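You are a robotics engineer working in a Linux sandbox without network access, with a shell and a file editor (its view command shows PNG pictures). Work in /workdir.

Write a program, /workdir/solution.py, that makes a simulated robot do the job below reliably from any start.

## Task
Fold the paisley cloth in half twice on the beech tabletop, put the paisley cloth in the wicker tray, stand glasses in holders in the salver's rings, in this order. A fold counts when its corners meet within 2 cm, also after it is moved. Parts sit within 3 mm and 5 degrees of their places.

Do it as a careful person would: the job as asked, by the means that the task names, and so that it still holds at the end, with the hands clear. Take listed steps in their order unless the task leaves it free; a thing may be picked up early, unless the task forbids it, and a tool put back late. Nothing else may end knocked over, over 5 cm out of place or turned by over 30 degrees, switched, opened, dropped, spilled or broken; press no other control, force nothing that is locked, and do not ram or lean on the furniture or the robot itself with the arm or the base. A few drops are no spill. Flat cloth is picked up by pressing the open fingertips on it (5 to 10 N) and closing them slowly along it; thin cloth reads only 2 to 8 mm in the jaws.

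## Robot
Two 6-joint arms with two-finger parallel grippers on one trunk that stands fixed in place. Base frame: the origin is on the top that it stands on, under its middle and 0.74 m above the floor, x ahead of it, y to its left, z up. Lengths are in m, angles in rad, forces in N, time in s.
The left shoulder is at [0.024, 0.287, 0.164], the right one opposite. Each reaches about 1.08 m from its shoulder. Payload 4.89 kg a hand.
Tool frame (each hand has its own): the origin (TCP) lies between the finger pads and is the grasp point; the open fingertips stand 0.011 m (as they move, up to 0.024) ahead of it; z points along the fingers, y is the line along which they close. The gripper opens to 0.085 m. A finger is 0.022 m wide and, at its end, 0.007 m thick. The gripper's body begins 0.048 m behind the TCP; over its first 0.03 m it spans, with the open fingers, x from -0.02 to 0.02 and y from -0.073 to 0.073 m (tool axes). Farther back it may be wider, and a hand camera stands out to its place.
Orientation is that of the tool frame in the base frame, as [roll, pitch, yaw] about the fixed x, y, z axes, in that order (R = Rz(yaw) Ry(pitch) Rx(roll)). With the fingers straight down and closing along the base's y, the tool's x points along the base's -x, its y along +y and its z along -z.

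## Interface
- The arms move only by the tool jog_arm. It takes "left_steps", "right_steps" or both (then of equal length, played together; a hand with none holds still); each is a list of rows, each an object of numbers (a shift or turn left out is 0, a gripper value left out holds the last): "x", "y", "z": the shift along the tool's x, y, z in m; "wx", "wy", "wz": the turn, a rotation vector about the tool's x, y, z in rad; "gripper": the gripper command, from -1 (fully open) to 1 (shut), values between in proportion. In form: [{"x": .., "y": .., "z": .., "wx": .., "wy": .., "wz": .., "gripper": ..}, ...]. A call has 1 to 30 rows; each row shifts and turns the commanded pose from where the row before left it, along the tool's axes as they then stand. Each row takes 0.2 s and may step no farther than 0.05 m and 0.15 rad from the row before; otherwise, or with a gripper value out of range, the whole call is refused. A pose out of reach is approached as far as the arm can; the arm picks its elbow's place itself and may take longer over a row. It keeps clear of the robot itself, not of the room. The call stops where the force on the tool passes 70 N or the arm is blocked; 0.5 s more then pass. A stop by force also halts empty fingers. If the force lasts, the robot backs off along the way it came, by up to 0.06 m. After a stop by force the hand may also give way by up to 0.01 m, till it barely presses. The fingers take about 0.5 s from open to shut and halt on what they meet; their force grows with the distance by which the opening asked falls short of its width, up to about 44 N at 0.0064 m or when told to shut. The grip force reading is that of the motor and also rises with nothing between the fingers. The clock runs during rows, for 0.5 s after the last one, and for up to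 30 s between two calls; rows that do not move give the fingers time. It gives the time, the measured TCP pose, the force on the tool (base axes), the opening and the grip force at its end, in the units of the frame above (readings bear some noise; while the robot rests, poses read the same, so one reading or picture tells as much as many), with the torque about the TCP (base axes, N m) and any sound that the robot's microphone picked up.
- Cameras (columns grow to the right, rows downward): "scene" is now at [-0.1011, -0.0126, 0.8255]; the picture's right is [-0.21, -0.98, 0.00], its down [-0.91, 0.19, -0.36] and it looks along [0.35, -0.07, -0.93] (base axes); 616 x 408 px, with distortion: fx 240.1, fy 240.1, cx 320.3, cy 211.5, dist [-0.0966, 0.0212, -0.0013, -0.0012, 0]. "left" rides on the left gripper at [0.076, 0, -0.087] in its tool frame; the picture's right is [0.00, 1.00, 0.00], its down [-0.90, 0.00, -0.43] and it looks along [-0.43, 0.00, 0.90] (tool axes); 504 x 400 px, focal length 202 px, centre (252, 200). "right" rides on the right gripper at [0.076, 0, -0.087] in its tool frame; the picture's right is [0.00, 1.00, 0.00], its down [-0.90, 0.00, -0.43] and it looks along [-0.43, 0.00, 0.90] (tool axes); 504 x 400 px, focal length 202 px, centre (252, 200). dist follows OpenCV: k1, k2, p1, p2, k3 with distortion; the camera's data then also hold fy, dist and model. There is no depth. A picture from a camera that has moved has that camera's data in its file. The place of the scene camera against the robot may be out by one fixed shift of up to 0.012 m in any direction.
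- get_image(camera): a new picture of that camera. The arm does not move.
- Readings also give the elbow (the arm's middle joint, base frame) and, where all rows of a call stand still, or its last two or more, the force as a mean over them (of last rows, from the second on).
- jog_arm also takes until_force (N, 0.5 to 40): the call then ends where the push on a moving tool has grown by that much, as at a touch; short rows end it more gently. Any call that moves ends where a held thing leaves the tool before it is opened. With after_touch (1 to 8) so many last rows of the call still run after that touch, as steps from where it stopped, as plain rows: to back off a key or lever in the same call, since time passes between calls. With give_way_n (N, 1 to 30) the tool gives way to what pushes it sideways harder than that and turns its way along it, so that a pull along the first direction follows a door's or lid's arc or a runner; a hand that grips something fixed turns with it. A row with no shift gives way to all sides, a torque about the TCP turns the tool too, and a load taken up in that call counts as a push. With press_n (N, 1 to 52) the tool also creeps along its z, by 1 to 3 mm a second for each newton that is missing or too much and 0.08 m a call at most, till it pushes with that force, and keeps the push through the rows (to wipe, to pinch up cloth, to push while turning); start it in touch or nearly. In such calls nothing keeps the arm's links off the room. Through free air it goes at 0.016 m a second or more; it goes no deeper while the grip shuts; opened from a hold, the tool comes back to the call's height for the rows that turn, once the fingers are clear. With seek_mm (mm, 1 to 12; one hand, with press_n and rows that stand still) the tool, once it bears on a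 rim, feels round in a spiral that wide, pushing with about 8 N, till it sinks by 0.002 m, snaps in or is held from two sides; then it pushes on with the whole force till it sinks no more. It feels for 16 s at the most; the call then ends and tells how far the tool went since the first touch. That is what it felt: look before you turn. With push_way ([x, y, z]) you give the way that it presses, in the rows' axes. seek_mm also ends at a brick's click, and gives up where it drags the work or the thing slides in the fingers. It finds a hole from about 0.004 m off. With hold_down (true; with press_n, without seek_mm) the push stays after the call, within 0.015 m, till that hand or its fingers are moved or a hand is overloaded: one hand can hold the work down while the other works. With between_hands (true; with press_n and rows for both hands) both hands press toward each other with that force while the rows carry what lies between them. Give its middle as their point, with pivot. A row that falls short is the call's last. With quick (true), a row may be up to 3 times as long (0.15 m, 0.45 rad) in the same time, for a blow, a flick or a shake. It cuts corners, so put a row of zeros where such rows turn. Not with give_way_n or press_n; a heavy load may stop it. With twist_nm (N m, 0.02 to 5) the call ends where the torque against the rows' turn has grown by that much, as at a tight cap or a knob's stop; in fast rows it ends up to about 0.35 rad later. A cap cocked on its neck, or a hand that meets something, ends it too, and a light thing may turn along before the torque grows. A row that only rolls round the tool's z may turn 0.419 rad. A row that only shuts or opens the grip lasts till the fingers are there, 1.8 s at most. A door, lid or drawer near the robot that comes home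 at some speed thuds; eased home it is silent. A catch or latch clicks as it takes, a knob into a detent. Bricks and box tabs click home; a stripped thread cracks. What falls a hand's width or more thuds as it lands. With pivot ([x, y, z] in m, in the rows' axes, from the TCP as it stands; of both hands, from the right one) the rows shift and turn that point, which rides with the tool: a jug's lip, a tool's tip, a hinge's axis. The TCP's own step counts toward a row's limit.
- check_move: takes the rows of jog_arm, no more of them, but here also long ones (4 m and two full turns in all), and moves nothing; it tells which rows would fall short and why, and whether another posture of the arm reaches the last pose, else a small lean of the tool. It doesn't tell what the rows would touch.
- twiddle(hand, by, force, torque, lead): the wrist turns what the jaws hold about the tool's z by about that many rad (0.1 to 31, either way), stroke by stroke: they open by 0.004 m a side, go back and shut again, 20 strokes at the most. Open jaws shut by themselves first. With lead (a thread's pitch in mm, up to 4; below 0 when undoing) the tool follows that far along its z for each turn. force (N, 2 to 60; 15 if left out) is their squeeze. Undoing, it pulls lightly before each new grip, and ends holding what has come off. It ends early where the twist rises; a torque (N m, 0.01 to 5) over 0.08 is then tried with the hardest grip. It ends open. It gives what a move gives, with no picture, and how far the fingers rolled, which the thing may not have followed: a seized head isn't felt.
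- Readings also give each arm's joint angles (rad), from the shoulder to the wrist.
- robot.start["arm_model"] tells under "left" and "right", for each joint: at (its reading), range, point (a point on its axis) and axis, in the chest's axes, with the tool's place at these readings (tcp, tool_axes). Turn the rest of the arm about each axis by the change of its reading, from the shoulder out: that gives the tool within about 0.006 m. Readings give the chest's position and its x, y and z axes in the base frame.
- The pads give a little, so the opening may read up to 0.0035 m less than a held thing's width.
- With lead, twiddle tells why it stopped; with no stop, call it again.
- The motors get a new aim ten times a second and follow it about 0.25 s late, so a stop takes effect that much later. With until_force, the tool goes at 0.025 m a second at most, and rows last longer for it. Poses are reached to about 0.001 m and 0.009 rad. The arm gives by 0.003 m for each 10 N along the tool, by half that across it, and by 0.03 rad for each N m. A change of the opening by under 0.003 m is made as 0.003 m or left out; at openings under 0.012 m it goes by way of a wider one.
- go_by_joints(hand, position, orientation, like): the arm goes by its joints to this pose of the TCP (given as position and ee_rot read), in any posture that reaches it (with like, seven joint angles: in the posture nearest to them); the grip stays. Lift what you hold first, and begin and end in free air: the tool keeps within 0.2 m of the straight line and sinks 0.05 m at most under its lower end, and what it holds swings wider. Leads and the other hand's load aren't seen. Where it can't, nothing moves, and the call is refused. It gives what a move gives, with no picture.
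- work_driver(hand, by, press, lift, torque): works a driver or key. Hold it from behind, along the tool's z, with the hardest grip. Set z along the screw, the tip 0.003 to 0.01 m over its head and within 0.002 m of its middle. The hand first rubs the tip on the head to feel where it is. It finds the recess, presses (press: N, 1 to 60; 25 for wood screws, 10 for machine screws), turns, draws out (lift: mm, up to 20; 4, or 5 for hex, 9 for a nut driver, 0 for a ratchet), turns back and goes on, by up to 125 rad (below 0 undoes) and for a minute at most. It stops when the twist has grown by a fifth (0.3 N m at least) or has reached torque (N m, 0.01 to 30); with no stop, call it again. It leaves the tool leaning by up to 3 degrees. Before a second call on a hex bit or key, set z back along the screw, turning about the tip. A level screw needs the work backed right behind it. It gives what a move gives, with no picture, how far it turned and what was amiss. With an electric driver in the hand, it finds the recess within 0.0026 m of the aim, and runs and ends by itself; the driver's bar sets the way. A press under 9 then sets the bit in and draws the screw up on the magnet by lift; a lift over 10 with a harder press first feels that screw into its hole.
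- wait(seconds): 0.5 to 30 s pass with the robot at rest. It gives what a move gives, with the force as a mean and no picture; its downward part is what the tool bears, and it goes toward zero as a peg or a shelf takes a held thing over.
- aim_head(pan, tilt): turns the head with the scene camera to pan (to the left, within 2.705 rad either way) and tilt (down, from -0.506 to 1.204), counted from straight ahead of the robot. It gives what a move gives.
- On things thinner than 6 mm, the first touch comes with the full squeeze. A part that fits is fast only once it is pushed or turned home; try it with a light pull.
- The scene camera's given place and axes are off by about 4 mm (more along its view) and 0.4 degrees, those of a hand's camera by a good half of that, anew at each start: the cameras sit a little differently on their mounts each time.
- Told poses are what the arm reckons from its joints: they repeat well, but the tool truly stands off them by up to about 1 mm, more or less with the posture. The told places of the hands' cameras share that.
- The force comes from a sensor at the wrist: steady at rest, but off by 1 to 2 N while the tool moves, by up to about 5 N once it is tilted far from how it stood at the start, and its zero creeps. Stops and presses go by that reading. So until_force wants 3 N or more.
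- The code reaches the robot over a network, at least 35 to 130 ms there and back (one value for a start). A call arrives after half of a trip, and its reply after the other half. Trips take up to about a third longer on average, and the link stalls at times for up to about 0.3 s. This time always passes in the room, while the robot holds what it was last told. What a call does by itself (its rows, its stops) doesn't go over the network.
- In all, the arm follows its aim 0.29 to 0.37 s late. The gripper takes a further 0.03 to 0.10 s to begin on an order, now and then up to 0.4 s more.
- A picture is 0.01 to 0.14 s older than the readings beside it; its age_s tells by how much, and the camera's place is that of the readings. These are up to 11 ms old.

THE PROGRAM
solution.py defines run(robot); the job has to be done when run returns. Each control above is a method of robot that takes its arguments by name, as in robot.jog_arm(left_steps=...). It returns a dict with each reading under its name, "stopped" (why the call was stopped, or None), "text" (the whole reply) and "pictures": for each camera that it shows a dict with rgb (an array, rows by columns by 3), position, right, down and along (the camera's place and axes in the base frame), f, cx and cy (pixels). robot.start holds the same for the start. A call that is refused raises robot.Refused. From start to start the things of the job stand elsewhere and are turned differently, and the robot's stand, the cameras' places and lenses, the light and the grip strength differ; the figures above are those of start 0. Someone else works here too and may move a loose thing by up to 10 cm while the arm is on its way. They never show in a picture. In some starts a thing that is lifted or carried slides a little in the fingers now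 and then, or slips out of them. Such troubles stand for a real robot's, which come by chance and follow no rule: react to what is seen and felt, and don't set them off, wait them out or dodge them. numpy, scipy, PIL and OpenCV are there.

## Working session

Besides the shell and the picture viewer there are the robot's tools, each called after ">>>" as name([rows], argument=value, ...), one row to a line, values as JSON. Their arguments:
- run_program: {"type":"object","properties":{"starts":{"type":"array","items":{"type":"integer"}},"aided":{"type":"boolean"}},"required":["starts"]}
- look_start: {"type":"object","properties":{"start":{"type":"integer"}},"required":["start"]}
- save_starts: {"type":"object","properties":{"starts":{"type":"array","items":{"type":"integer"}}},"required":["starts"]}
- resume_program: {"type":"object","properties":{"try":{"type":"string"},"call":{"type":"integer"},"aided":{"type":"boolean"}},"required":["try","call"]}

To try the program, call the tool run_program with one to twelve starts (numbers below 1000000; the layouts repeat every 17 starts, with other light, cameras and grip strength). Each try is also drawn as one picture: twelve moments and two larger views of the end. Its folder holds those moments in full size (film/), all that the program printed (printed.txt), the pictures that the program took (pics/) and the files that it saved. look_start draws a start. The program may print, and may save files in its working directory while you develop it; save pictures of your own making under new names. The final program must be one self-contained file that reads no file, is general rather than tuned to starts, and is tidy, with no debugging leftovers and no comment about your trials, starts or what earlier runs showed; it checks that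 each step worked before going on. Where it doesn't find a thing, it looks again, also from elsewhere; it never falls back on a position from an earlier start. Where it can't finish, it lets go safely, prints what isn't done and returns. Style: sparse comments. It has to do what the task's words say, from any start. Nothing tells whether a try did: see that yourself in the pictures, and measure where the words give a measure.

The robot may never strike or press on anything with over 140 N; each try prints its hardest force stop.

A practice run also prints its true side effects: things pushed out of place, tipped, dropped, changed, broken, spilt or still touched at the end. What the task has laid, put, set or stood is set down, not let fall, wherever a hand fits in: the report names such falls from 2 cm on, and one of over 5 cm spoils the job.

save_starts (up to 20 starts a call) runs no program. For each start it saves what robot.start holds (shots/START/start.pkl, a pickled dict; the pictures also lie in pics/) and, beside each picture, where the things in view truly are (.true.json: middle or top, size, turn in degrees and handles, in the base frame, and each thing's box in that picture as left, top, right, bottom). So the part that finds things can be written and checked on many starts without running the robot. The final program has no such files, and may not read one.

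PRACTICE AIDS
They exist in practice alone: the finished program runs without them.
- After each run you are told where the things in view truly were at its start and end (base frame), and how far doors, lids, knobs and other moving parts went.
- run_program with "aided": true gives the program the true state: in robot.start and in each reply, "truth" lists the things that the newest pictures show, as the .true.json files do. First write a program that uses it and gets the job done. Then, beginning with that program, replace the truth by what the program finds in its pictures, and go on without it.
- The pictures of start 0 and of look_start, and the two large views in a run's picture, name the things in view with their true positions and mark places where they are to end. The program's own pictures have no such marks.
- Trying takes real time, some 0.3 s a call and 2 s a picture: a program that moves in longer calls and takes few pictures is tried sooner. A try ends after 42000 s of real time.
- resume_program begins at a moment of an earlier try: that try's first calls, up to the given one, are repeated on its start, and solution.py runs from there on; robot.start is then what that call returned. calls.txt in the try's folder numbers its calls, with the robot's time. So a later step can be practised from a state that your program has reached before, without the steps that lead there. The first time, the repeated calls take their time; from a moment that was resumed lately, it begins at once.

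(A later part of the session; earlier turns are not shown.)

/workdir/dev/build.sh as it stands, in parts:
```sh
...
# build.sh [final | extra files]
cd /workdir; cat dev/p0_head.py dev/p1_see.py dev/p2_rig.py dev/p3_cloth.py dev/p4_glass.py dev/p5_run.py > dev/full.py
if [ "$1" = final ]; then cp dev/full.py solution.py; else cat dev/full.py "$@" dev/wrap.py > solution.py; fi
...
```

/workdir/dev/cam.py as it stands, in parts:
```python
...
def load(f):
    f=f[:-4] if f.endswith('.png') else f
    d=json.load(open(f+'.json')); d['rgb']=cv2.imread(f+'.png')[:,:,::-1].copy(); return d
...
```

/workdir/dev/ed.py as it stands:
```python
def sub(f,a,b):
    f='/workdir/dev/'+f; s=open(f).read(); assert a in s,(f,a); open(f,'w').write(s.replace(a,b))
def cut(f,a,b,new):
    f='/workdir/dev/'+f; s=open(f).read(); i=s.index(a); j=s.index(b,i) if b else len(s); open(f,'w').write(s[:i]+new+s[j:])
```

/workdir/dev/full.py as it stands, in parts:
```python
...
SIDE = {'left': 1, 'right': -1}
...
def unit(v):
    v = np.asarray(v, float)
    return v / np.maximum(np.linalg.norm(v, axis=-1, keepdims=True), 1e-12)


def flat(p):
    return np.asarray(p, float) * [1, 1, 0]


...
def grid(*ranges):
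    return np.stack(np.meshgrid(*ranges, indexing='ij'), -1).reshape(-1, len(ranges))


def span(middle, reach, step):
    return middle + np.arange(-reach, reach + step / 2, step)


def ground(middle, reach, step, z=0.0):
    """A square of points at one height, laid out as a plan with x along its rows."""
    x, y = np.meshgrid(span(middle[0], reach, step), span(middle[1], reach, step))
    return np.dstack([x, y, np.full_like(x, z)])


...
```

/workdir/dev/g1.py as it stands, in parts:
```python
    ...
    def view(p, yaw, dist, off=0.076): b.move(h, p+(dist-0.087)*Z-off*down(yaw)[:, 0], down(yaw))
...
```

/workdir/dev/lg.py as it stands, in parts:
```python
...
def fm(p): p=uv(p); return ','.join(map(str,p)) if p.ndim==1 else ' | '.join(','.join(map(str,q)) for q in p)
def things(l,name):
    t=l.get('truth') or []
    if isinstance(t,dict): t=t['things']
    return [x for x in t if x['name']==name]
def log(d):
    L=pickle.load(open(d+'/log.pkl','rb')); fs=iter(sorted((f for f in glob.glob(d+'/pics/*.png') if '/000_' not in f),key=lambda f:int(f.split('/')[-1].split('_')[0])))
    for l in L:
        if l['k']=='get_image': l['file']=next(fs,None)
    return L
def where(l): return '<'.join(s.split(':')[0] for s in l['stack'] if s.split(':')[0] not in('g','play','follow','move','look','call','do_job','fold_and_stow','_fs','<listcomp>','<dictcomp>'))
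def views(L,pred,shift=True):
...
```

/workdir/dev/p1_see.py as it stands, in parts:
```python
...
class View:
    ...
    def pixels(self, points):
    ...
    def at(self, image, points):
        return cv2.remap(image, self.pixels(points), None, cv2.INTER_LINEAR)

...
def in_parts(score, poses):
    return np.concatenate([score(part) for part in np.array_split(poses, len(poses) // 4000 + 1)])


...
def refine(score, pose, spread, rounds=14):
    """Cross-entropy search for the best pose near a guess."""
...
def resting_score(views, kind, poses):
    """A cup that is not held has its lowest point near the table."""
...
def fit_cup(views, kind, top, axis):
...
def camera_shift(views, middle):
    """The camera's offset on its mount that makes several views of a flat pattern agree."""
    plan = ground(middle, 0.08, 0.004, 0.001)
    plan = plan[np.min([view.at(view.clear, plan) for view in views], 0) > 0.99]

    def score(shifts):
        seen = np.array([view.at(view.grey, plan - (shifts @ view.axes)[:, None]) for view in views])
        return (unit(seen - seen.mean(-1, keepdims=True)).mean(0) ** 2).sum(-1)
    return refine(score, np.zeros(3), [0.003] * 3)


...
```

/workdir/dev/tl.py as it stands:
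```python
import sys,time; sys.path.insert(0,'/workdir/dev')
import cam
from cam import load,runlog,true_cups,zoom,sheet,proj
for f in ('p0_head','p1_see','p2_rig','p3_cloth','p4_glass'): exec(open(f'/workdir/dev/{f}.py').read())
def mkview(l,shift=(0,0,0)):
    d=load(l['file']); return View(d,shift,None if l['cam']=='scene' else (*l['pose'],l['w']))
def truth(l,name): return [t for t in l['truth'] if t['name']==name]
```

View /workdir/start0/pics/000_scene.png

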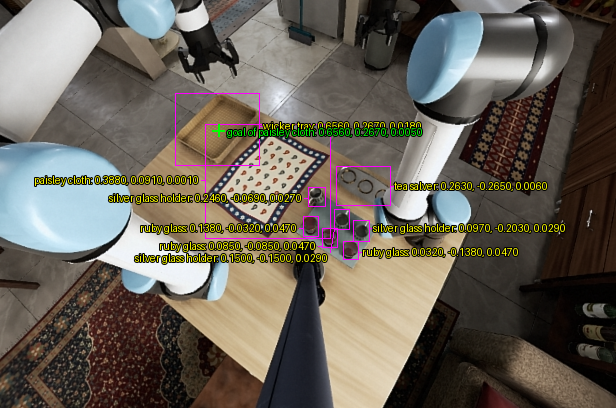

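```bash
cd /workdir && cat dev/e.py | head -220; cat dev/t14.py dev/t15.py dev/t16.py; nproc; free -g
```

```text
HS = ('left', 'right')
def tipoff(w): return np.interp(w, [0, 0.02, 0.04, 0.06, 0.085], [0.0245, 0.0242, 0.0228, 0.019, 0.011])
def pinch2(b, P, Rs, w, F=7, z=0.005):
    b.path({h: [(np.r_[P[h][:2], 0.10], Rs[h], w), (np.r_[P[h][:2], z+0.011*abs(Rs[h][2,0])]-tipoff(w)*Rs[h][:,2], Rs[h], w)] for h in P})
    n = int(round(w/0.005))
    b.jog(**{h+'_steps': [{}]*4 for h in P}, press_n=F)
    z0 = [b.last[h+'_position'][2] for h in P]; t0 = b.last['time']
    b.jog(**{h+'_steps': [{'gripper': grip(w*(1-(i+1)/n))} for i in range(n)]+[{}] for h in P}, press_n=F)
    print('pinch', z0, round(b.last['time']-t0, 1), [b.last[h+'_grip_width'] for h in P])
def rel(b, tag, d, s):
    c = b.corners(); print(tag, '|'.join(' '.join(map(str, r)) for r in np.round(1000*np.c_[c@d, c@s, c[:, 2]]).astype(int)))
def carry(b, E, Rs, d, tilt, hz=0.40, z1=0.010):
    ax = np.cross(Z, d); ways = {h: [] for h in E}
    for h in E:
        p, R = b.pose(h); a = (p+0.024*R[:,2])*[1,1,0]; e = E[h]*[1,1,0]; L = np.linalg.norm(e-a)
        for s in np.linspace(0, 1, 17)[1:]:
            R = rot(ax, np.radians(tilt)*s) @ Rs[h]
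            ways[h].append((a + (e-a)*s + (0.002 + (z1-0.002)*s + L*hz*np.sin(np.pi*s)+0.011*abs(R[2,0]))*Z - 0.024*R[:, 2], R))
    b.path(ways)
    print('w', [b.last[h+'_grip_width'] for h in E], 'tips', [int(1000*(b.pose(h)[0]+0.024*b.pose(h)[1][:,2])@d) for h in E])
def release(b, Rs, d, w, sweep):
    b.path({h: [(*b.pose(h), w)] for h in Rs})
    b.path({h: [(b.pose(h)[0]+0.004*Z+sweep*d, b.pose(h)[1]), (b.pose(h)[0]+0.05*Z+sweep*d, b.pose(h)[1]), (b.pose(h)[0]+0.08*Z, Rs[h])] for h in Rs}, step=0.025)


U = unit([1, 1, 0]); V = unit([-1, 1, 0]); EDGE = -0.44
def flat(p): return np.array([p[0], p[1], 0.0])
def tip(p, R): return (p-0.0245*R[:, 2], R)
def slide(b, h, p, yaw, q, yaw2, w, F, z):
    R = down(yaw)
    b.path({h: [(flat(p)+0.09*Z, R, w), (flat(p)+(tipoff(w)+z)*Z, R, w)]})
    b.jog(**{h+'_steps': [{}]*5}, press_n=F)
    z = b.pose(h)[0][2]
    b.path({h: [(flat(p+(q-p)*s)+z*Z, down(yaw+(yaw2-yaw)*s)) for s in (0.5, 1)]}, step=0.015, turn=0.1, press_n=F)
    b.move(h, b.pose(h)[0]+0.07*Z)
def clamp(b, uu, th):
    R = rot(U, np.radians(th))@down(hd(-U)); T = uu*U+(EDGE-0.005)*V
    b.path({'right': [(*tip(T-0.09*V+0.08*Z, R), 0.07), (*tip(T-0.07*V-0.003*Z, R), 0.07), tip(T-0.003*Z, R)]})
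    b.pic('right')
    b.path({'right': [(*tip(T+0.002*Z, R), 0.03), (*tip(T+0.003*Z, R), 0.0), tip(T+0.003*Z, R)]})
    print('clamp', b.last['right_grip_width'], b.last['right_force'], b.last['right_joint angles']); b.pic('right')
    return T, R
def run(robot):
    b = Bot(robot); k = which(robot)
    w, ce = 0.046, 0.015
    F, over, th, off2, tl = {3: (4, .035, 70, .04, 35), 4: (7, .035, 70, .055, 35), 5: (4, .03, 75, .04, 25), 6: (3, .04, 65, .04, 35), 7: (5, .03, 70, .07, 35), 13: (5, .035, 75, .03, 35)}[k]
    c = b.corners(); u = unit(c[1]-c[0]); v = unit(c[3]-c[0])
    d = u; src = dict(right=0, left=3); dst = dict(right=1, left=2); ins = dict(right=v, left=-v)
    R0 = dict(right=down(hd(-v)), left=down(hd(v)))
    Rs = {h: rot(v, -0.04)@R0[h] for h in HS}
    P = lambda h: b.corners()[src[h]] + 0.02*ins[h] + ce*d
    b.path({h: [(np.r_[P(h)[:2], 0.2], Rs[h])] for h in HS})
    hs = HS
    for _ in range(3):
        pinch2(b, {h: P(h) for h in hs}, Rs, w)
        hs = [h for h in HS if b.last[h+'_grip_width'] < 0.0012]
        if not hs: break
        b.path({h: [(b.pose(h)[0]+0.04*Z, Rs[h])] for h in hs})
    c = b.corners()
    E = {h: c[dst[h]] + 0.014*ins[h] - (ce+w/2-0.008)*d for h in HS}
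    carry(b, E, Rs, d, 25, z1=0.012)
    release(b, R0, d, 0.025, 0.015); rel(b, 'fold1', U, V)
    b.move('left', [0.45, 0.45, 0.25])
    c = b.corners(); e = flat(c[0]+c[1])/2; v = unit(flat(c[2]+c[3])/2-e); u = np.cross(v, Z)
    p = e-0.07*u+0.085*v; ue = min(e@U, robot.start['truth'][-1]['centre']@U-0.16)
    slide(b, 'right', p, hd(-v), (ue-0.07)*U+(EDGE-over+0.085)*V, hd(-v)+np.arctan2(v@U, v@V), 0.07, F, 0.008); rel(b, 'slid', U, V)
    T, R = clamp(b, ue-off2, th); rel(b, 'clamped', U, V)
    c = b.corners(); e = flat(c[2]+c[3])/2-off2*U-(over-0.008)*V; L = np.linalg.norm(e-T)
    b.path({'right': [tip(T+(e-T)*s+(0.003+0.014*s+0.42*L*np.sin(np.pi*s))*Z, rot(U, -np.radians(th+tl)*s)@R) for s in np.linspace(0, 1, 19)[1:]]})
    rel(b, 'carried', U, V); b.pic('right')
    p, R = b.pose('right')
    b.path({'right': [(p, R, 0.014), (p+0.035*V+0.005*Z, R), (p+0.05*V+0.06*Z, R)]}, step=0.02)
    b.move('right', p+0.10*Z-0.05*V, down(hd(-U)))
    rel(b, 'fold2', U, V); b.pic('right')
    c = b.corners(); m = flat(c.mean(0))-0.075*U-0.095*V
    q = (ue-0.12)*U+(EDGE-over+0.075)*V
    slide(b, 'right', m+0.01*U, hd(-V), q-0.01*V, hd(-V)-np.pi/2, 0.04, F, 0.014) if k in (3, 4, 5) else slide(b, 'right', m+0.01*U, hd(-U), q-0.01*V, hd(-U)-np.pi/2, 0.08, F, 0.014)
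    rel(b, 'slid', U, V); b.pic('right')
    c = b.corners(); oc = 0.065
    T, R = clamp(b, c.mean(0)@U-oc, th); rel(b, 'clamped', U, V)
    t = [x for x in robot.start['truth'] if x['name'] == 'wicker tray'][0]
    C = flat(t['centre']); a = np.radians(t['yaw']); tu = np.array([np.cos(a), np.sin(a), 0]); tv = np.cross(Z, tu)
    lean = lambda x: rot(tv, -np.radians(x))@down(hd(tv))
    l = 0.125; e = C-(0.1-oc)*tv-0.04*tu
    b.path({'right': [tip(T+0.06*Z, rot(U, -0.3)@R), tip(T+0.19*Z+0.08*V, rot(U, -0.5)@R), tip(e+0.20*Z-0.05*tu, lean(45)), tip(e+0.19*Z+l*tu, lean(50))]}, step=0.03)
    rel(b, 'hang', U, V); b.pic('scene')
    b.path({'right': [tip(e+(l+0.01)*Z+l*tu, lean(50)), tip(e+(0.55*l+0.02)*Z+0.45*l*tu, lean(35)), tip(e+0.018*Z, lean(25))]}, step=0.02)
    rel(b, 'laid', U, V); p, R = b.pose('right')
    b.path({'right': [(p, R, 0.014), (p-0.015*tu+0.015*Z, R), (p-0.04*tu+0.10*Z, R)]}, step=0.02); rel(b, 'tray', U, V); b.pic('right')
from tl import *
import lg
D=[]
for s in (0,2,3,4,5,8,12,13):
    L=lg.log(f'runs/014_start{s}'); T=[t for l in L for t in lg.things(l,'wicker tray')][0]; T=np.r_[flat(T['centre']),np.radians(T['yaw'])]
    st={}; vs=[]; k=0
    for l in L:
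        st.update(l)
        if l['k']=='get_image' and 'left' in l['file']:
            vs.append(View(load(l['file']),l['shift']['left'],(np.array(st['left_position']),Rotation.from_euler('xyz',st['left_ee_rot']).as_matrix(),st['left_grip_width'])))
        if l['k']=='ret' and l['name']=='best_level' and 'locate' in l['stack'][0]:
            p=l['out'][0]; near=apart(p[:3],T[:3])<0.05; k+=near
            if not near or k<=2: D.append((s,near,T if near else p,vs[-2:]))
def weave(v):
    g=cv2.GaussianBlur(np.log(v.rgb+25).mean(2),None,0.8); h=g-cv2.GaussianBlur(g,None,2.5)
    return np.sqrt(cv2.GaussianBlur(h*h,None,3))
inner=frame(*TRAY,0.018); outer=frame(0.231,0.281,0.033,0.022)
def polar(vs,P):
    tot=sight=0
    for v in vs:
        a=rigid(frame(0.226,0.276,0.035,0.02))(P,0).mean(2); b=rigid(frame(0.216,0.266,0.035,0.015)[:a.shape[1]] if 0 else frame(0.226,0.276,0.035,0.02)*[0.214/0.226,0.264/0.276,1])(P,0).mean(2)
        sh=v.at(v.clear,a)*v.at(v.clear,b); tot=tot+(sh*np.tanh((v.at(v.grey,a)-v.at(v.grey,b))/0.12)).mean(1); sight=sight+sh.mean(1)
    return tot/np.maximum(sight,.75)
for name,f in (('in',lambda vs,P:match(vs,rigid(inner),P)),('both',lambda vs,P:match(vs,rigid(np.r_[inner,outer]),P)),('pol',polar),('in+pol',lambda vs,P:0.5*polar(vs,P)+0.5*match(vs,rigid(np.r_[inner,outer]),P))):
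    t=[];n=[]
    for s,near,T,vs in D:
        p,sc=refine(lambda P:f(vs,P),T,[.004,.004,0,.03],8)
        (t if near else n).append(f'{100*sc:.0f}'+(f'({1000*apart(p[:3],T[:3]):.0f})' if near else ''))
    print(name,' '.join(t),'\n   false',' '.join(n))
o=[]
for s,near,T,vs in D:
    pts=rigid(frame(0.1,0.14,0.005))(T[None],0).mean(2); o.append(('*' if near else '')+'%.0f'%(1000*np.percentile(np.concatenate([v.at(weave(v),pts)[v.at(v.clear,pts)>.9] for v in vs]+[[0]]),25)))
print(*o)
from tl import *
import lg,pickle
SH=pickle.load(open('dev/sh012.pkl','rb')); ims=[]
for s in (0,2,3,4,8,12,13):
    L=lg.log(f'runs/014_start{s}'); st={}; vs=[]; o=[]
    for l in L:
        if l['k']=='jog_arm': P=np.array(l['left_position'])
        st.update(l)
        if l['k']=='get_image' and 'left' in l['file']:
            d=load(l['file']); R=Rotation.from_euler('xyz',st['left_ee_rot']).as_matrix()
            if 'calibrate' in lg.where(l): o.append((round(1000*np.linalg.norm(d['position']-(P+R@CAMERA)),1),round(d['position'][2],3),d.get('age_s'))); vs.append(View(d))
            if s in(3,4) and 'locate' in lg.where(l) and len(vs)==3 and len(ims)%4 and apart(P,[.65,.27,0])<.15:
                t=[t for l in L for t in lg.things(l,'wicker tray')][0]; d['position']=View(d,l['shift']['left']).origin
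                im=cam.ortho(d,t['centre'],np.radians(t['yaw']),0.36,0.36,0.035,0.0009)[:400,:400].copy(); cv2.rectangle(im,(200-123,200-151),(200+123,200+151),(0,255,0)); ims.append(im)
        if l['k']=='ret' and l['name']=='camera_shift' and len(vs)==3:
            print(s,np.round(1000*l['out'][0],1),round(l['out'][1],2),np.round(1000*SH[s],1) if s in SH else '',o)
            if s in(3,4):
                c=[t for l in L for t in lg.things(l,'paisley cloth')][0]['centre']
                ims.append(np.dstack([cam.ortho(dict(v.picture,position=v.origin+l['out'][0]@v.axes),c,0,.3,.3,.001,.00075)[:400,:400,1] for v in vs]))
sheet(ims,4)
from tl import *
import lg,pickle
from scipy.optimize import least_squares
SH=pickle.load(open('dev/sh012.pkl','rb'))
for s in (0,2,3,4,8,12,13):
    L=lg.log(f'runs/014_start{s}'); vs=lg.views(L,lambda l:'calibrate' in lg.where(l))[:3]
    c=flat([t for l in L for t in lg.things(l,'paisley cloth')][0]['centre'])
    plan = ground(c, 0.08, 0.002, 0.001); plan = plan[np.min([v.at(v.clear, plan) for v in vs], 0) > 0.99]
    def res(x):
        x=np.r_[x,np.zeros(6-len(x))]; seen=[]
        for v in vs:
            p=(plan-v.origin-x[:3]@v.axes/1000)@Rotation.from_rotvec(x[3:]@v.axes/1000).as_matrix()+v.origin
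            from scipy.ndimage import map_coordinates
            q=v.pixels(p); seen.append(map_coordinates(v.grey,[q[:,1],q[:,0]],order=1))
        seen=np.array(seen); seen=unit(seen-seen.mean(-1,keepdims=True)); return (seen-seen.mean(0)).ravel()
    o=[]
    for x0 in (np.full(3,.5),np.full(6,.5)):
        r=least_squares(res,x0,diff_step=0.05,x_scale=1.0); o+= [np.round(r.x,1),round(1-2*r.cost/3,3)]
    print(s,*o,np.round(1000*SH[s],1) if s in SH else '',np.round(1000*camera_shift(vs,c)[0],1))
2
               total        used        free      shared  buff/cache   available
Mem:               3           0           3           0           0           3
Swap:              0           0           0
```

```bash
cd /workdir/dev && cat > t17.py <<'E'
from tl import *
import lg,pickle
SH=pickle.load(open('dev/sh012.pkl','rb'))
for s in (0,2,3,4,5,8,12,13):
    L=lg.log(f'runs/014_start{s}'); vs=lg.views(L,lambda l:'calibrate' in lg.where(l),shift=False)[:3]
    c=flat([t for l in L for t in lg.things(l,'paisley cloth')][0]['centre'])
    plan = ground(c, 0.08, 0.004, 0.001); plan = plan[np.min([v.at(v.clear, plan) for v in vs], 0) > 0.99]
    def score(shifts):
        seen = np.array([view.at(view.grey, plan - (shifts @ view.axes)[:, None]) for view in vs])
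        return (unit(seen - seen.mean(-1, keepdims=True)).mean(0) ** 2).sum(-1)
    G=grid(*[span(0,.008,.001)]*3); sc=in_parts(score,G); b=G[np.argmax(sc)]
    r=refine(score,b,[.0007]*3)
    def score6(x):
        seen=[]
        for v in vs:
            p=plan-v.origin-(x[:,:3]@v.axes)[:,None]; p=p-np.cross((x[:,3:]@v.axes)[:,None],p)+v.origin
            seen.append(v.at(v.grey,p))
        seen=np.array(seen); return (unit(seen - seen.mean(-1, keepdims=True)).mean(0) ** 2).sum(-1)
    r6=refine(score6,np.r_[r[0],0,0,0],[.001]*3+[.004]*3,30)
    def scoreo(x):
        seen=[v.at(v.grey,plan-(r[0]@v.axes)+(np.c_[x[:,2*k-2:2*k],0*x[:,0]][:,None] if k else 0*x[:,:1,None])) for k,v in enumerate(vs)]
        seen=np.array(seen); return (unit(seen - seen.mean(-1, keepdims=True)).mean(0) ** 2).sum(-1)
    ro=refine(scoreo,np.zeros(4),[.001]*4)
    print(s,len(plan),'grid',np.round(1000*r[0],1),round(r[1],3),'6dof',np.round(1000*r6[0],1),round(r6[1],3),'off',np.round(1000*ro[0],1),round(ro[1],3),'salver',np.round(1000*SH[s],1) if s in SH else '')
    print('    ',[ (np.round(v.origin,3).tolist(), round(v.picture['f'],1)) for v in vs])
E
python3 t17.py
```

```text
0 1555 grid [-1.5  0.1 -2.1] 0.994 6dof [-1.   0.2 -2.4 -0.5 -1.3 -2. ] 0.994 off [-0.   0.1 -0.1  0.1] 0.994 salver [-1.3  0.9 -2.9]
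     [([0.32, 0.02, 0.26], 202.4), ([0.39, 0.091, 0.26], 202.4), ([0.39, 0.091, 0.26], 202.4)]
2 1567 grid [-0.1 -0.1 -3. ] 0.992 6dof [-0.6  0.2 -2.6  2.1 -0.5  5.1] 0.995 off [ 0.1 -0.3  0.3 -0.3] 0.994 salver [-0.4  0.2 -2.9]
     [([0.235, -0.014, 0.26], 202.4), ([0.317, 0.041, 0.26], 202.4), ([0.318, 0.042, 0.261], 202.4)]
3 1547 grid [ 0.9  2.6 -2.5] 0.884 6dof [ 3.4 14.5  6.7 53.1 -4.8 -6.7] 0.919 off [-0.3  0.2  0.8 -1. ] 0.91 salver 
     [([0.335, 0.056, 0.26], 202.4), ([0.398, 0.132, 0.26], 202.4), ([0.399, 0.133, 0.261], 202.4)]
4 1562 grid [ 0.   2.5 -2.4] 0.913 6dof [ 1.6 11.6  4.5 40.5 -2.8 -4.7] 0.941 off [-0.1 -0.1  0.7 -1.3] 0.939 salver [0.7 0.7 2.8]
     [([0.253, 0.018, 0.26], 202.4), ([0.332, 0.079, 0.262], 202.4), ([0.331, 0.081, 0.261], 202.4)]
5 1550 grid [ 0.5 -0.9 -1.5] 0.993 6dof [-0.1 -0.4 -1.1  2.2  3.2 -1.5] 0.994 off [-0.2  0.2 -0.3  0.1] 0.994 salver 
     [([0.281, 0.032, 0.26], 202.4), ([0.354, 0.1, 0.26], 202.4), ([0.355, 0.099, 0.261], 202.4)]
8 1562 grid [ 2.7  1.8 -1.5] 0.935 6dof [ 4.5  9.4  4.1 33.8 -4.5 -3.7] 0.956 off [-0.1 -0.1  0.7 -1.2] 0.961 salver [2.7 0.7 2. ]
     [([0.271, 0.005, 0.26], 202.4), ([0.346, 0.069, 0.262], 202.4), ([0.348, 0.069, 0.261], 202.4)]
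12 1543 grid [-1.6  0.   0.1] 0.991 6dof [-1.5  1.6  1.3  7.1 -0.3  0.4] 0.993 off [ 0.1 -0.3  0.4 -0.3] 0.994 salver [-1.5  0.3  0.5]
     [([0.365, 0.055, 0.26], 202.4), ([0.427, 0.135, 0.26], 202.4), ([0.427, 0.135, 0.26], 202.4)]
13 1538 grid [ 1.4  0.9 -0.7] 0.987 6dof [0.4 2.9 0.9 9.4 1.4 5.2] 0.992 off [ 0.3 -0.4  0.6 -0.4] 0.993 salver [ 0.8  1.  -0.2]
     [([0.336, 0.062, 0.261], 202.4), ([0.401, 0.14, 0.26], 202.4), ([0.4, 0.14, 0.26], 202.4)]
```

```bash
cd /workdir/dev && cat > t18.py <<'E'
from tl import *
import lg,pickle,json
for s in (0,3,4,8,13):
    L=lg.log(f'runs/014_start{s}')
    print(s)
    for l in L:
        if 'n' in l and l['k']!='check_move' and 'calibrate' in lg.where(l):
            print('  ',l['n'],l['k'],l.get('time'),l.get('left_position'),l.get('left_ee_rot'),l.get('left_joint angles'),json.load(open(l['file'][:-4]+'.json')).get('age_s') if l.get('file') else '')
            if l['n']>30: break
print(json.load(open([l['file'] for l in L if l.get('file')][3][:-4]+'.json')))
print([l for l in L if l['k']=='get_image'][3].keys())
E
python3 t18.py | cut -c1-200
```

```text
0
   12 jog_arm 27.2 [0.3737, -0.032, 0.1726] [-3.14, -0.003, 2.36] [0.717, 0.188, 0.0, 1.822, 2.005, 1.569, -0.065] 
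   13 get_image None None None None 0.117
   15 jog_arm 31.2 [0.3366, 0.0382, 0.1726] [3.14, 0.0, 0.792] [0.654, 0.002, 0.0, 2.03, 2.033, 1.569, -1.695] 
   16 get_image None None None None 0.116
   18 jog_arm 37.7 [0.444, 0.1462, 0.1728] [-3.141, 0.0, -2.355] [0.332, 0.002, 0.0, 2.03, 2.032, 1.571, 1.119] 
   19 get_image None None None None 0.11
3
   12 jog_arm 27.6 [0.3914, 0.0077, 0.1725] [3.142, 0.0, 2.44] [0.637, 0.14, 0.0, 1.881, 2.019, 1.571, -0.065] 
   13 get_image None None None None 0.021
   15 jog_arm 31.6 [0.348, 0.0744, 0.1728] [-3.14, 0.0, 0.867] [0.572, -0.051, 0.0, 2.079, 2.026, 1.571, -1.702] 
   16 get_image None None None None 0.017
   18 jog_arm 38.0 [0.4469, 0.1905, 0.1733] [-3.14, 0.0, -2.278] [0.232, -0.054, 0.0, 2.082, 2.03, 1.569, 1.094] 
   19 get_image None None None None 0.037
4
   12 jog_arm 26.6 [0.2986, -0.0414, 0.1724] [-3.14, 0.0, 2.245] [0.833, 0.117, 0.0, 1.906, 2.023, 1.569, -0.065] 
   13 get_image None None None None 0.02
   15 jog_arm 30.5 [0.2706, 0.0324, 0.1735] [-3.14, -0.005, 0.669] [0.768, -0.073, 0.0, 2.1, 2.025, 1.576, -1.705] 
   16 get_image None None None None 0.022
   18 jog_arm 36.8 [0.3891, 0.1269, 0.1734] [-3.138, -0.003, -2.475] [0.415, -0.079, 0.0, 2.105, 2.028, 1.566, 1.082] 
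   19 get_image None None None None 0.047
8
   12 jog_arm 26.1 [0.3169, -0.0533, 0.1719] [3.14, -0.004, 2.253] [0.822, 0.162, 0.0, 1.854, 2.012, 1.573, -0.066] 
   13 get_image None None None None 0.118
   15 jog_arm 30.2 [0.287, 0.021, 0.1736] [3.137, -0.003, 0.686] [0.759, -0.031, 0.0, 2.059, 2.033, 1.574, -1.696] 
   16 get_image None None None None 0.088
   18 jog_arm 36.6 [0.4055, 0.1167, 0.1734] [3.14, -0.002, -2.461] [0.424, -0.028, 0.0, 2.056, 2.026, 1.571, 1.105] 
   19 get_image None None None None 0.116
13
   12 jog_arm 27.2 [0.394, 0.0137, 0.1736] [3.138, 0.001, 2.448] [0.627, 0.129, 0.0, 1.89, 2.023, 1.574, -0.066] 
   13 get_image None None None None 0.108
   15 jog_arm 31.4 [0.3508, 0.0814, 0.1727] [-3.138, 0.004, 0.881] [0.555, -0.059, 0.0, 2.087, 2.025, 1.569, -1.705] 
   16 get_image None None None None 0.109
   18 jog_arm 38.0 [0.4473, 0.1985, 0.1728] [-3.136, 0.003, -2.26] [0.215, -0.063, 0.0, 2.094, 2.037, 1.573, 1.096] 
   19 get_image None None None None 0.114
{'position': [0.3365, 0.0622, 0.2608], 'right': [0.6384, 0.7697, 0.0041], 'down': [0.6926, -0.5766, 0.4334], 'along': [0.336, -0.2738, -0.9012], 'f': 202.4, 'cx': 252.0, 'cy': 200.0, 'age_s': 0.108}
dict_keys(['n', 'k', 'stack', 'kw', 'shift', 'stopped', 'taken', 'truth', 'text', 'file'])
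```

```bash
cd /workdir/dev && cat > t19.py <<'E'
from tl import *
import lg,pickle
SH=pickle.load(open('dev/sh012.pkl','rb')); ims=[]
for s in (4,8):
    L=lg.log(f'runs/014_start{s}'); vs=lg.views(L,lambda l:'calibrate' in lg.where(l),shift=False)[:3]
    c=flat([t for l in L for t in lg.things(l,'paisley cloth')][0]['centre'])
    plan = ground(c, 0.2, 0.001, 0.001)
    P=[v.at(v.grey,plan-SH[s]@v.axes) for v in vs]
    im=np.dstack([np.clip((p-np.median(p[100:300,100:300]))*150+200,0,255) for p in P]).astype(np.uint8)
    ims.append(cv2.resize(im,(700,700)))
    print([v.picture.keys() for v in vs][0], vs[0].picture.get('dist'))
cv2.imwrite('dev/m.png',np.hstack(ims)[...,::-1])
E
python3 t19.py
```

```text
dict_keys(['position', 'right', 'down', 'along', 'f', 'cx', 'cy', 'age_s', 'rgb']) None
dict_keys(['position', 'right', 'down', 'along', 'f', 'cx', 'cy', 'age_s', 'rgb']) None
```

View /workdir/dev/m.png

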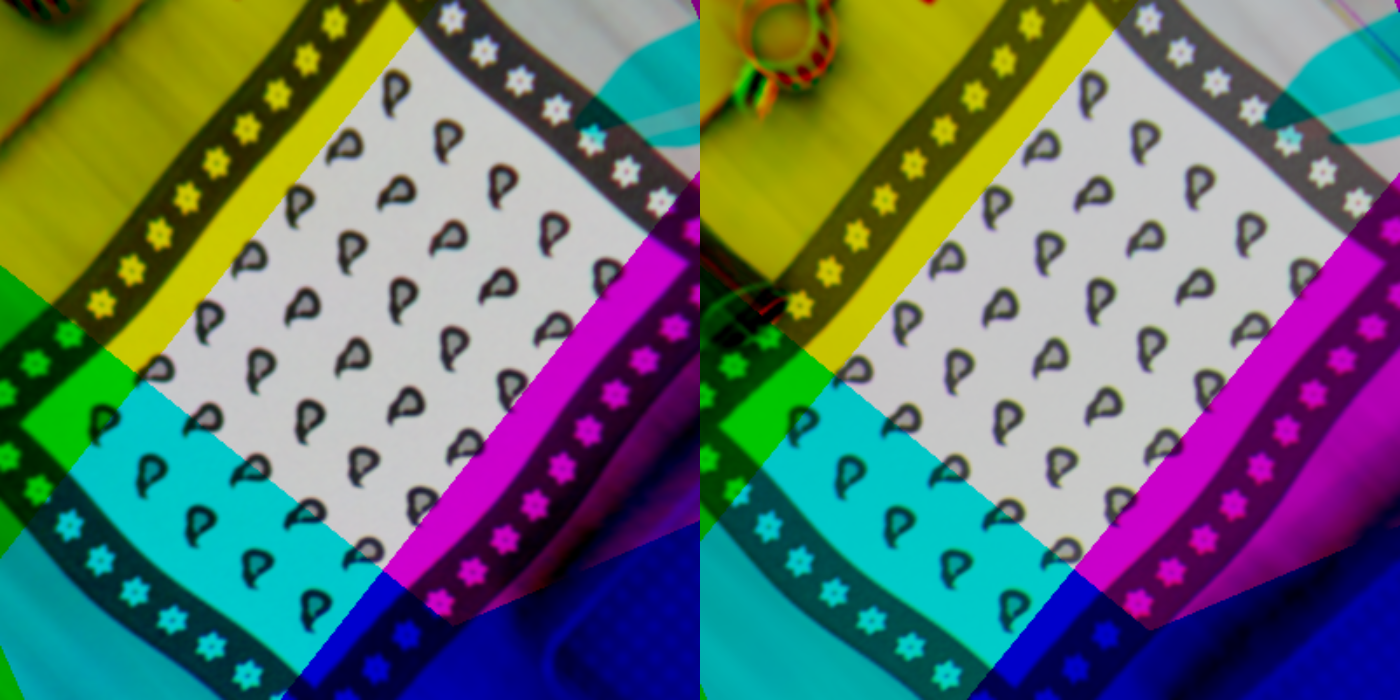

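```bash
cd /workdir/dev && python3 - <<'E'
from ed import *
sub('p1_see.py',"""    plan = ground(middle, 0.08, 0.004, 0.001)
    plan = plan[np.min([view.at(view.clear, plan) for view in views], 0) > 0.99]
""","""    plan = ground(middle, 0.1, 0.004, 0.001)
    plan = plan[cv2.erode(np.min([view.at(view.clear, plan) for view in views], 0), np.ones((7, 7))) > 0.99]
""")
E
cat > t17.py <<'E'
from tl import *
import lg,pickle
SH=pickle.load(open('dev/sh012.pkl','rb'))
for s in (0,2,3,4,5,8,12,13):
    L=lg.log(f'runs/014_start{s}')
    c=flat([t for l in L for t in lg.things(l,'paisley cloth')][0]['centre'])
    for h in SIDE:
        vs=lg.views(L,lambda l:'calibrate' in lg.where(l) and l['kw']['camera']==h,shift=False)[:3]
        if vs: r=camera_shift(vs,c); print(s,h,np.round(1000*r[0],1),round(r[1],3),np.round(1000*SH[s],1) if s in SH else '')
E
python3 t17.py
```

```text
0 left [-1.5  0.2 -2.2] 0.994 [-1.3  0.9 -2.9]
2 left [-0.1 -0.1 -2.9] 0.992 [-0.4  0.2 -2.9]
3 left [ 2.  -0.2  5.5] 0.992 
4 left [0.9 0.3 3.7] 0.995 [0.7 0.7 2.8]
5 left [ 0.5 -0.9 -1.6] 0.993 
5 right [ 1.  -1.2 -0. ] 0.992 
8 left [3.3 0.  3.4] 0.996 [2.7 0.7 2. ]
12 left [-1.5 -0.3  1.1] 0.994 [-1.5  0.3  0.5]
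13 left [1.5 0.5 0.5] 0.99 [ 0.8  1.  -0.2]
```

```bash
cd /workdir; for d in runs/010_*; do echo $d; grep -E "^(fold1|slid|clamped|carried|fold2|hang|laid|tray|w )" $d/printed.txt | cut -c1-120; done; python3 dev/a2.py runs/014_start5 60 135 right | cut -c1-220
```

```text
runs/010_start13
w [0.0025, 0.0025] tips [456, 450]
fold1 537 -373 9|525 -373 1|489 28 1|495 20 15
slid 525 -474 -2|513 -472 -5|514 -70 1|519 -79 15
clamped 527 -466 -5|514 -460 -9|514 -70 1|519 -79 15
carried 527 -470 -3|513 -468 -5|514 -70 1|519 -79 15
fold2 527 -470 -3|513 -468 -5|514 -70 1|519 -79 15
slid 390 -472 -110|378 -450 -96|563 -209 1|563 -221 22
clamped 412 -449 -76|402 -438 -62|563 -209 1|563 -221 22
hang 770 -319 113|699 -239 8|572 -217 8|665 -313 6
laid 710 -288 25|695 -238 8|570 -216 8|660 -313 6
tray 668 -305 9|694 -238 9|570 -216 8|661 -313 6
runs/010_start3
w [0.0023, 0.0032] tips [483, 481]
fold1 490 -400 12|474 -399 1|520 0 1|523 -3 12
slid 492 -474 11|475 -475 -3|489 -73 1|492 -76 12
clamped 494 -472 17|474 -476 8|489 -75 1|493 -78 12
carried 501 -77 31|482 -90 45|489 -75 1|494 -78 10
fold2 503 -70 2|484 -70 6|489 -75 1|496 -78 2
slid 465 -479 -9|462 -465 5|459 -466 -9|456 -473 -6
clamped 462 -484 3|460 -467 13|458 -472 0|455 -477 4
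hang 711 -343 187|737 -355 206|715 -326 167|718 -337 184
laid 597 -328 40|624 -329 44|598 -318 23|602 -317 31
tray 588 -326 8|607 -331 10|593 -317 6|591 -315 8
runs/010_start4
w [0.0024, 0.0024] tips [393, 389]
fold1 407 -387 17|396 -387 1|427 14 1|435 5 12
slid 408 -474 17|397 -474 -2|404 -72 1|413 -81 12
clamped 411 -476 14|396 -477 3|404 -74 1|412 -83 12
carried 416 -76 22|403 -99 56|404 -74 1|414 -83 10
fold2 424 -76 1|408 -76 6|404 -74 1|415 -83 1
slid 379 -481 -5|378 -467 4|381 -463 -1|372 -474 -3
clamped 376 -486 6|377 -470 10|380 -467 0|372 -477 5
hang 615 -366 202|643 -368 214|606 -327 168|614 -346 185
laid 499 -366 46|523 -363 46|497 -360 18|506 -361 40
tray 484 -367 8|504 -368 11|494 -361 6|490 -360 7
runs/010_start5
w [0.0024, 0.0024] tips [396, 392]
fold1 478 -371 14|470 -370 1|428 30 1|434 21 15
slid 467 -470 6|455 -468 -2|454 -65 1|460 -75 15
clamped 468 -470 12|455 -468 6|454 -65 1|460 -75 15
carried 464 -71 32|451 -79 37|454 -65 1|463 -74 6
fold2 464 -62 1|450 -66 5|454 -65 1|463 -74 2
slid 453 -470 -2|445 -459 4|450 -460 0|441 -471 -1
clamped 453 -475 7|444 -464 8|450 -464 0|441 -474 7
hang 668 -369 192|687 -371 194|658 -342 167|668 -354 184
laid 560 -379 40|570 -372 32|551 -370 19|562 -368 38
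tray 549 -379 6|561 -373 11|547 -368 6|544 -366 7
runs/010_start6
w [0.0024, 0.0024] tips [367, 364]
fold1 434 -371 11|425 -371 1|400 30 1|408 21 10
slid 437 -477 -11|424 -474 -14|423 -76 1|431 -86 10
clamped 435 -479 25|426 -474 5|423 -79 1|431 -90 10
carried 431 -83 40|426 -102 44|423 -79 1|431 -89 6
fold2 429 -66 1|424 -77 6|423 -79 1|433 -89 2
slid 457 -455 0|442 -456 7|445 -451 1|438 -463 2
clamped 457 -458 1|442 -457 16|445 -455 1|437 -465 7
hang 667 -354 181|677 -342 199|660 -337 172|662 -335 185
laid 541 -353 19|556 -342 38|533 -337 15|537 -335 25
tray 539 -358 6|541 -344 12|531 -337 6|528 -336 7
runs/010_start7
w [0.0022, 0.0022] tips [384, 376]
fold1 438 -367 11|425 -370 1|416 33 1|419 28 13
slid 439 -469 6|425 -470 -2|428 -67 1|431 -72 12
clamped 440 -470 7|424 -472 1|428 -69 1|431 -74 13
carried 429 -72 14|421 -81 40|428 -69 1|434 -74 8
fold2 433 -71 2|420 -74 11|428 -69 1|435 -74 1
slid 412 -472 -4|405 -462 6|415 -465 -4|410 -471 -5
clamped 409 -476 6|404 -464 13|414 -470 0|409 -475 4
hang 634 -336 207|651 -338 202|631 -338 184|630 -334 200
laid 518 -317 45|533 -317 37|522 -324 25|520 -320 41
tray 503 -318 7|521 -319 11|516 -322 6|502 -317 6
60 75.3 look_down<locate 185,-401,1 | 484,-370,1 | 448,31,1 | 148,0,1 w 85.3 85.3 -610,-289,300  
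61 75.3 look_down<locate  w 85.3 85.3 -610,-289,300 072_left.png 
63 80.3 look_down<two_views  w 85.3 85.3 -610,-289,300  
64 80.3 look_down<two_views  w 85.3 85.3 -610,-289,300 076_left.png 
66 84.3 look_down<two_views  w 85.3 85.3 -610,-289,300  
67 84.3 look_down<two_views  w 85.3 85.3 -610,-289,300 080_left.png 
   survey -3,-364,0 ['g1,-121,86/1.24/0', 'g76,-122,86/1.20/0', 'g-74,-120,84/1.18/0', 'h0,-201,49/0.81/0', 'h75,-201,48/0.79/0', 'h-74,-201,50/0.77/0']
68 100.5 travel<park  w 85.3 85.3 -610,-289,300  
69 104.0 travel<park  w 85.3 85.3 -610,-289,300  
71 110.9 look_down<calibrate  w 85.3 85.3 111,-783,207  
72 115.2 look_down<calibrate  w 85.3 85.3 419,-255,171  
73 115.2 look_down<calibrate  w 85.3 85.3 419,-255,171 088_right.png 
75 119.0 look_down<calibrate  w 85.3 85.3 341,-252,174  
76 119.0 look_down<calibrate  w 85.3 85.3 341,-252,174 092_right.png 
78 125.3 look_down<calibrate  w 85.3 85.3 299,-107,174  
79 125.3 look_down<calibrate  w 85.3 85.3 299,-107,174 095_right.png 
81 130.5 look_down<find_table  w 85.3 85.3 404,-293,152  
82 130.5 look_down<find_table  w 85.3 85.3 404,-293,152 099_right.png 
84 132.3 look_down<find_table  w 85.3 85.3 411,-373,153  
85 132.3 look_down<find_table  w 85.3 85.3 411,-373,153 103_right.png 
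86 139.4 travel<pinch_near_corners  w 46.4 45.9 190,-351,150  
87 140.5 travel<pinch_near_corners  w 46.4 45.9 182,-350,150  
88 140.5 pinch_near_corners<first_fold  w 46.4 45.9 182,-350,150 107_left.png 
89 140.5 pinch_near_corners<first_fold  w 46.4 45.9 182,-350,150 108_right.png 
90 142.2 press<pinch_near_corners  w 46.4 45.9 197,-376,26  
91 143.7 grip<press 185,-402,1 | 484,-370,1 | 448,31,1 | 148,0,1 w 47.3 46.7 197,-377,23  
92 152.0 grip<pinch_near_corners 199,-399,1 | 464,-372,1 | 427,30,1 | 166,-4,1 w 2.7 2.4 197,-377,26  
93 154.9 carry<first_fold 344,-390,94 | 462,-372,1 | 429,30,1 | 313,14,97 w 2.4 2.4 349,-367,118  
94 154.9 first_fold  w 2.4 2.4 349,-367,118 114_left.png 
95 154.9 first_fold  w 2.4 2.4 349,-367,118 115_right.png 
96 157.0 carry<first_fold 421,-378,14 | 460,-370,1 | 431,31,1 | 391,32,12 w 2.4 2.4 429,-355,36  
97 161.1 first_fold 481,-359,4 | 460,-366,1 | 432,32,1 | 430,34,14 w 70.5 70.5 432,-298,132  
98 161.1 first_fold  w 70.5 70.5 432,-298,132 119_left.png 
   top 433,35,0
99 161.1 first_fold  w 70.5 70.5 432,-298,132 120_right.png 
   top 479,-354,0
   clamp_place 0.4525480553174957
101 163.6 travel<drag  w 70.5 70.5 395,-279,123  
102 164.9 press<drag  w 70.5 70.5 395,-278,24  
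103 166.4 grip<press 481,-359,6 | 460,-366,1 | 432,32,1 | 430,34,14 w 71.3 72.4 396,-278,18  
104 169.3 drag<second_fold 465,-479,0 | 442,-476,-22 | 453,-89,1 | 450,-88,14 w 71.3 71.6 387,-395,19  
105 170.5 drag<second_fold 465,-481,-4 | 442,-476,-23 | 453,-89,1 | 450,-88,14 w 70.7 70.5 386,-395,86  stopped in row 2 (right hand): the held thing left
   TROUBLE second_fold a move was stopped: stopped in row 2 (right hand): the held thing left the tool; the commanded pose is now the measured one
106 172.2 let_go  w 84.8 70.5 386,-395,86  
107 174.1 let_go  w 84.8 85.3 386,-395,151  
```

```bash
cd /workdir && python3 dev/a2.py runs/014_start12 40 400 left "ruby glass" | grep -E "survey|TROUBLE|look_again |fit_held" | cut -c1-260 | head -60
```

```text
   survey 76,-353,0 ['g-25,-121,84/1.02/2', 'g51,-121,86/0.94/1', 'g268,-103,22/0.91/90', 'h126,-201,49/0.88/0', 'h51,-201,46/0.83/0', 'h-24,-201,49/0.77/0']
65 128.4 look_down<look_again  w 85.2 85.2 284,-103,153  
66 128.4 look_down<look_again  w 85.2 85.2 284,-103,153 081_left.png 
   look_again 268,-103,22 [0.721 0.693 0.006] 0.83
   fit_held 161,-49,91 [-0.031  0.008  0.999] 1.04
   survey 76,-353,0 ['g-26,-121,85/1.03/0', 'g50,-121,85/0.87/0', 'h50,-202,45/0.85/0', 'g164,-46,77/0.85/0', 'h126,-201,47/0.83/0', 'h-23,-201,50/0.82/0']
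   survey 76,-353,0 ['g164,-47,78/1.12/1', 'h51,-201,47/0.97/0', 'g-26,-121,84/0.96/0', 'g51,-121,86/0.92/0', 'h126,-202,48/0.83/0', 'h-24,-202,49/0.81/0']
98 203.4 look_down<look_again  w 85.2 85.2 -63,-162,153  
99 203.4 look_down<look_again  w 85.2 85.2 -63,-162,153 120_left.png 
   look_again -24,-202,47 [0. 0. 1.] 0.72
   fit_held 1,-347,66 [0.023 0.008 1.   ] 0.94
   survey 77,-352,0 ['g164,-47,77/1.05/0', 'g-25,-121,85/0.97/0', 'h51,-201,48/0.95/0', 'h3,-345,47/0.89/0', 'g51,-121,86/0.88/0', 'h126,-202,47/0.86/0']
122 248.6 look_down<look_again  w 85.2 85.2 74,-151,152  
123 248.6 look_down<look_again  w 85.2 85.2 74,-151,152 147_left.png 
   look_again 51,-202,46 [0. 0. 1.] 0.84
   fit_held 78,-352,64 [ 0.006 -0.005  1.   ] 0.73
   survey 77,-351,0 ['g164,-48,79/1.09/1', 'g-25,-121,84/0.99/0', 'g51,-121,86/0.90/0', 'h3,-343,49/0.87/0', 'h126,-201,47/0.83/0', 'h77,-350,49/0.75/0']
146 295.0 look_down<look_again  w 85.2 85.2 149,-150,153  
147 295.0 look_down<look_again  w 85.2 85.2 149,-150,153 174_left.png 
   look_again 126,-201,46 [0. 0. 1.] 0.74
   fit_held 154,-358,65 [-0.004 -0.012  1.   ] 0.8
   survey 76,-350,0 ['g165,-47,77/1.04/0', 'g-26,-121,84/0.97/0', 'g51,-121,86/0.91/0', 'h2,-345,46/0.90/0', 'h153,-359,44/0.85/0', 'h77,-351,47/0.76/0']
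166 330.6 look_down<look_again  w 85.2 85.2 -37,-306,153  
167 330.6 look_down<look_again  w 85.2 85.2 -37,-306,153 196_left.png 
   look_again 1,-347,43 [0. 0. 1.] 0.7
169 334.1 look_down<look_again  w 85.2 85.2 -65,-81,153  
170 334.1 look_down<look_again  w 85.2 85.2 -65,-81,153 199_left.png 
   look_again -24,-121,87 [0. 0. 1.] 0.91
   fit_held 1,-345,135 [-0.011 -0.002  1.   ] 1.24
   survey 78,-351,0 ['g164,-46,77/1.03/0', 'g0,-347,90/1.01/0', 'g51,-121,85/0.93/0', 'h153,-359,44/0.86/0', 'h77,-350,47/0.78/0']
195 383.2 look_down<look_again  w 85.2 85.2 38,-311,153  
196 383.2 look_down<look_again  w 85.2 85.2 38,-311,153 227_left.png 
   look_again 77,-353,43 [0. 0. 1.] 0.74
198 386.8 look_down<look_again  w 85.2 85.2 12,-82,154  
199 386.8 look_down<look_again  w 85.2 85.2 12,-82,154 230_left.png 
   look_again 51,-121,87 [0. 0. 1.] 0.9
   fit_held 77,-352,135 [0.006 0.004 1.   ] 1.23
   survey 75,-352,0 ['g165,-47,77/1.06/0', 'g76,-353,90/0.95/0', 'h153,-360,42/0.85/0', 'g0,-348,90/0.85/0']
230 447.2 look_down<look_again  w 85.2 85.2 113,-321,152  
231 447.2 look_down<look_again  w 85.2 85.2 113,-321,152 265_left.png 
   look_again 152,-360,43 [0. 0. 1.] 0.73
233 450.8 look_down<look_again  w 85.2 85.2 125,-7,153  
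234 450.8 look_down<look_again  w 85.2 85.2 125,-7,153 268_left.png 
   TROUBLE look_again the glass is no longer where it was
   TROUBLE transfer the glass is no longer where it was
   survey 77,-350,0 ['g164,-47,78/1.08/1', 'g0,-347,90/0.96/0', 'g76,-353,90/0.95/0', 'h152,-359,43/0.89/0']
258 496.8 look_down<look_again  w 85.2 85.2 129,-411,152  
259 496.8 look_down<look_again  w 85.2 85.2 129,-411,152 295_left.png 
   look_again 152,-359,43 [0. 0. 1.] 0.81
261 500.6 look_down<look_again  w 85.2 85.2 140,-97,153  
262 500.6 look_down<look_again  w 85.2 85.2 140,-97,153 298_left.png 
   TROUBLE look_again the glass is no longer where it was
   TROUBLE transfer the glass is no longer where it was
   survey 77,-350,0 ['g164,-47,77/1.03/0', 'g76,-353,90/0.96/0', 'g-4,-351,84/0.92/12', 'h152,-359,43/0.90/0']
280 537.2 look_down<look_again  w 85.2 85.2 113,-319,153  
281 537.2 look_down<look_again  w 85.2 85.2 113,-319,153 318_left.png 
   look_again 152,-360,42 [0. 0. 1.] 0.79
283 540.8 look_down<look_again  w 85.2 85.2 124,-8,153  
284 540.8 look_down<look_again  w 85.2 85.2 124,-8,153 321_left.png 
   look_again 164,-47,78 [0. 0. 1.] 0.94
```

```bash
cd /workdir/dev && cat > t20.py <<'E'
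from tl import *
import lg
L=lg.log('runs/014_start12'); ims=[]
for n in (234,262,284):
    v=lg.views(L,lambda l:l['n']==n)[0]
    top=0.164*lg.U-0.047*lg.V+0.0775*Z
    c=fit_cup([v],'glass',top,Z); c2=refine(lambda x:resting_score([v],'glass',np.c_[x,np.tile(Z,(len(x),1))]),top,[.003]*3)
    print(lg.fm(c.top),c.axis,c.score,lg.fm(c2[0]),c2[1],lg.fm(v.origin))
    x,y=v.pixels(top[None,None])[0,0].astype(int); ims.append(cv2.resize(v.rgb[max(y-70,0):y+70,x-70:x+70].astype(np.uint8),(420,420)))
print([ (t['centre'],t['tilt']) for t in lg.things([l for l in L if l.get('n')==234][0],'ruby glass')])
cv2.imwrite('dev/m.png',np.hstack(ims)[...,::-1])
E
python3 t20.py
```

```text
166,-49,80 [0.341 0.075 0.937] 1.084558129310608 164,-48,79 0.9128532409667969 180,-61,241
164,-47,79 [-0.241  0.263  0.934] 1.0615177154541016 164,-48,78 0.8751969933509827 170,-29,240
165,-48,79 [0. 0. 1.] 0.9206950068473816 165,-48,79 0.9204426407814026 180,-61,240
[([0.245, -0.245, 0.051], 0), ([0.302, -0.195, 0.051], 0), ([0.149, 0.082, 0.039], 0)]
```

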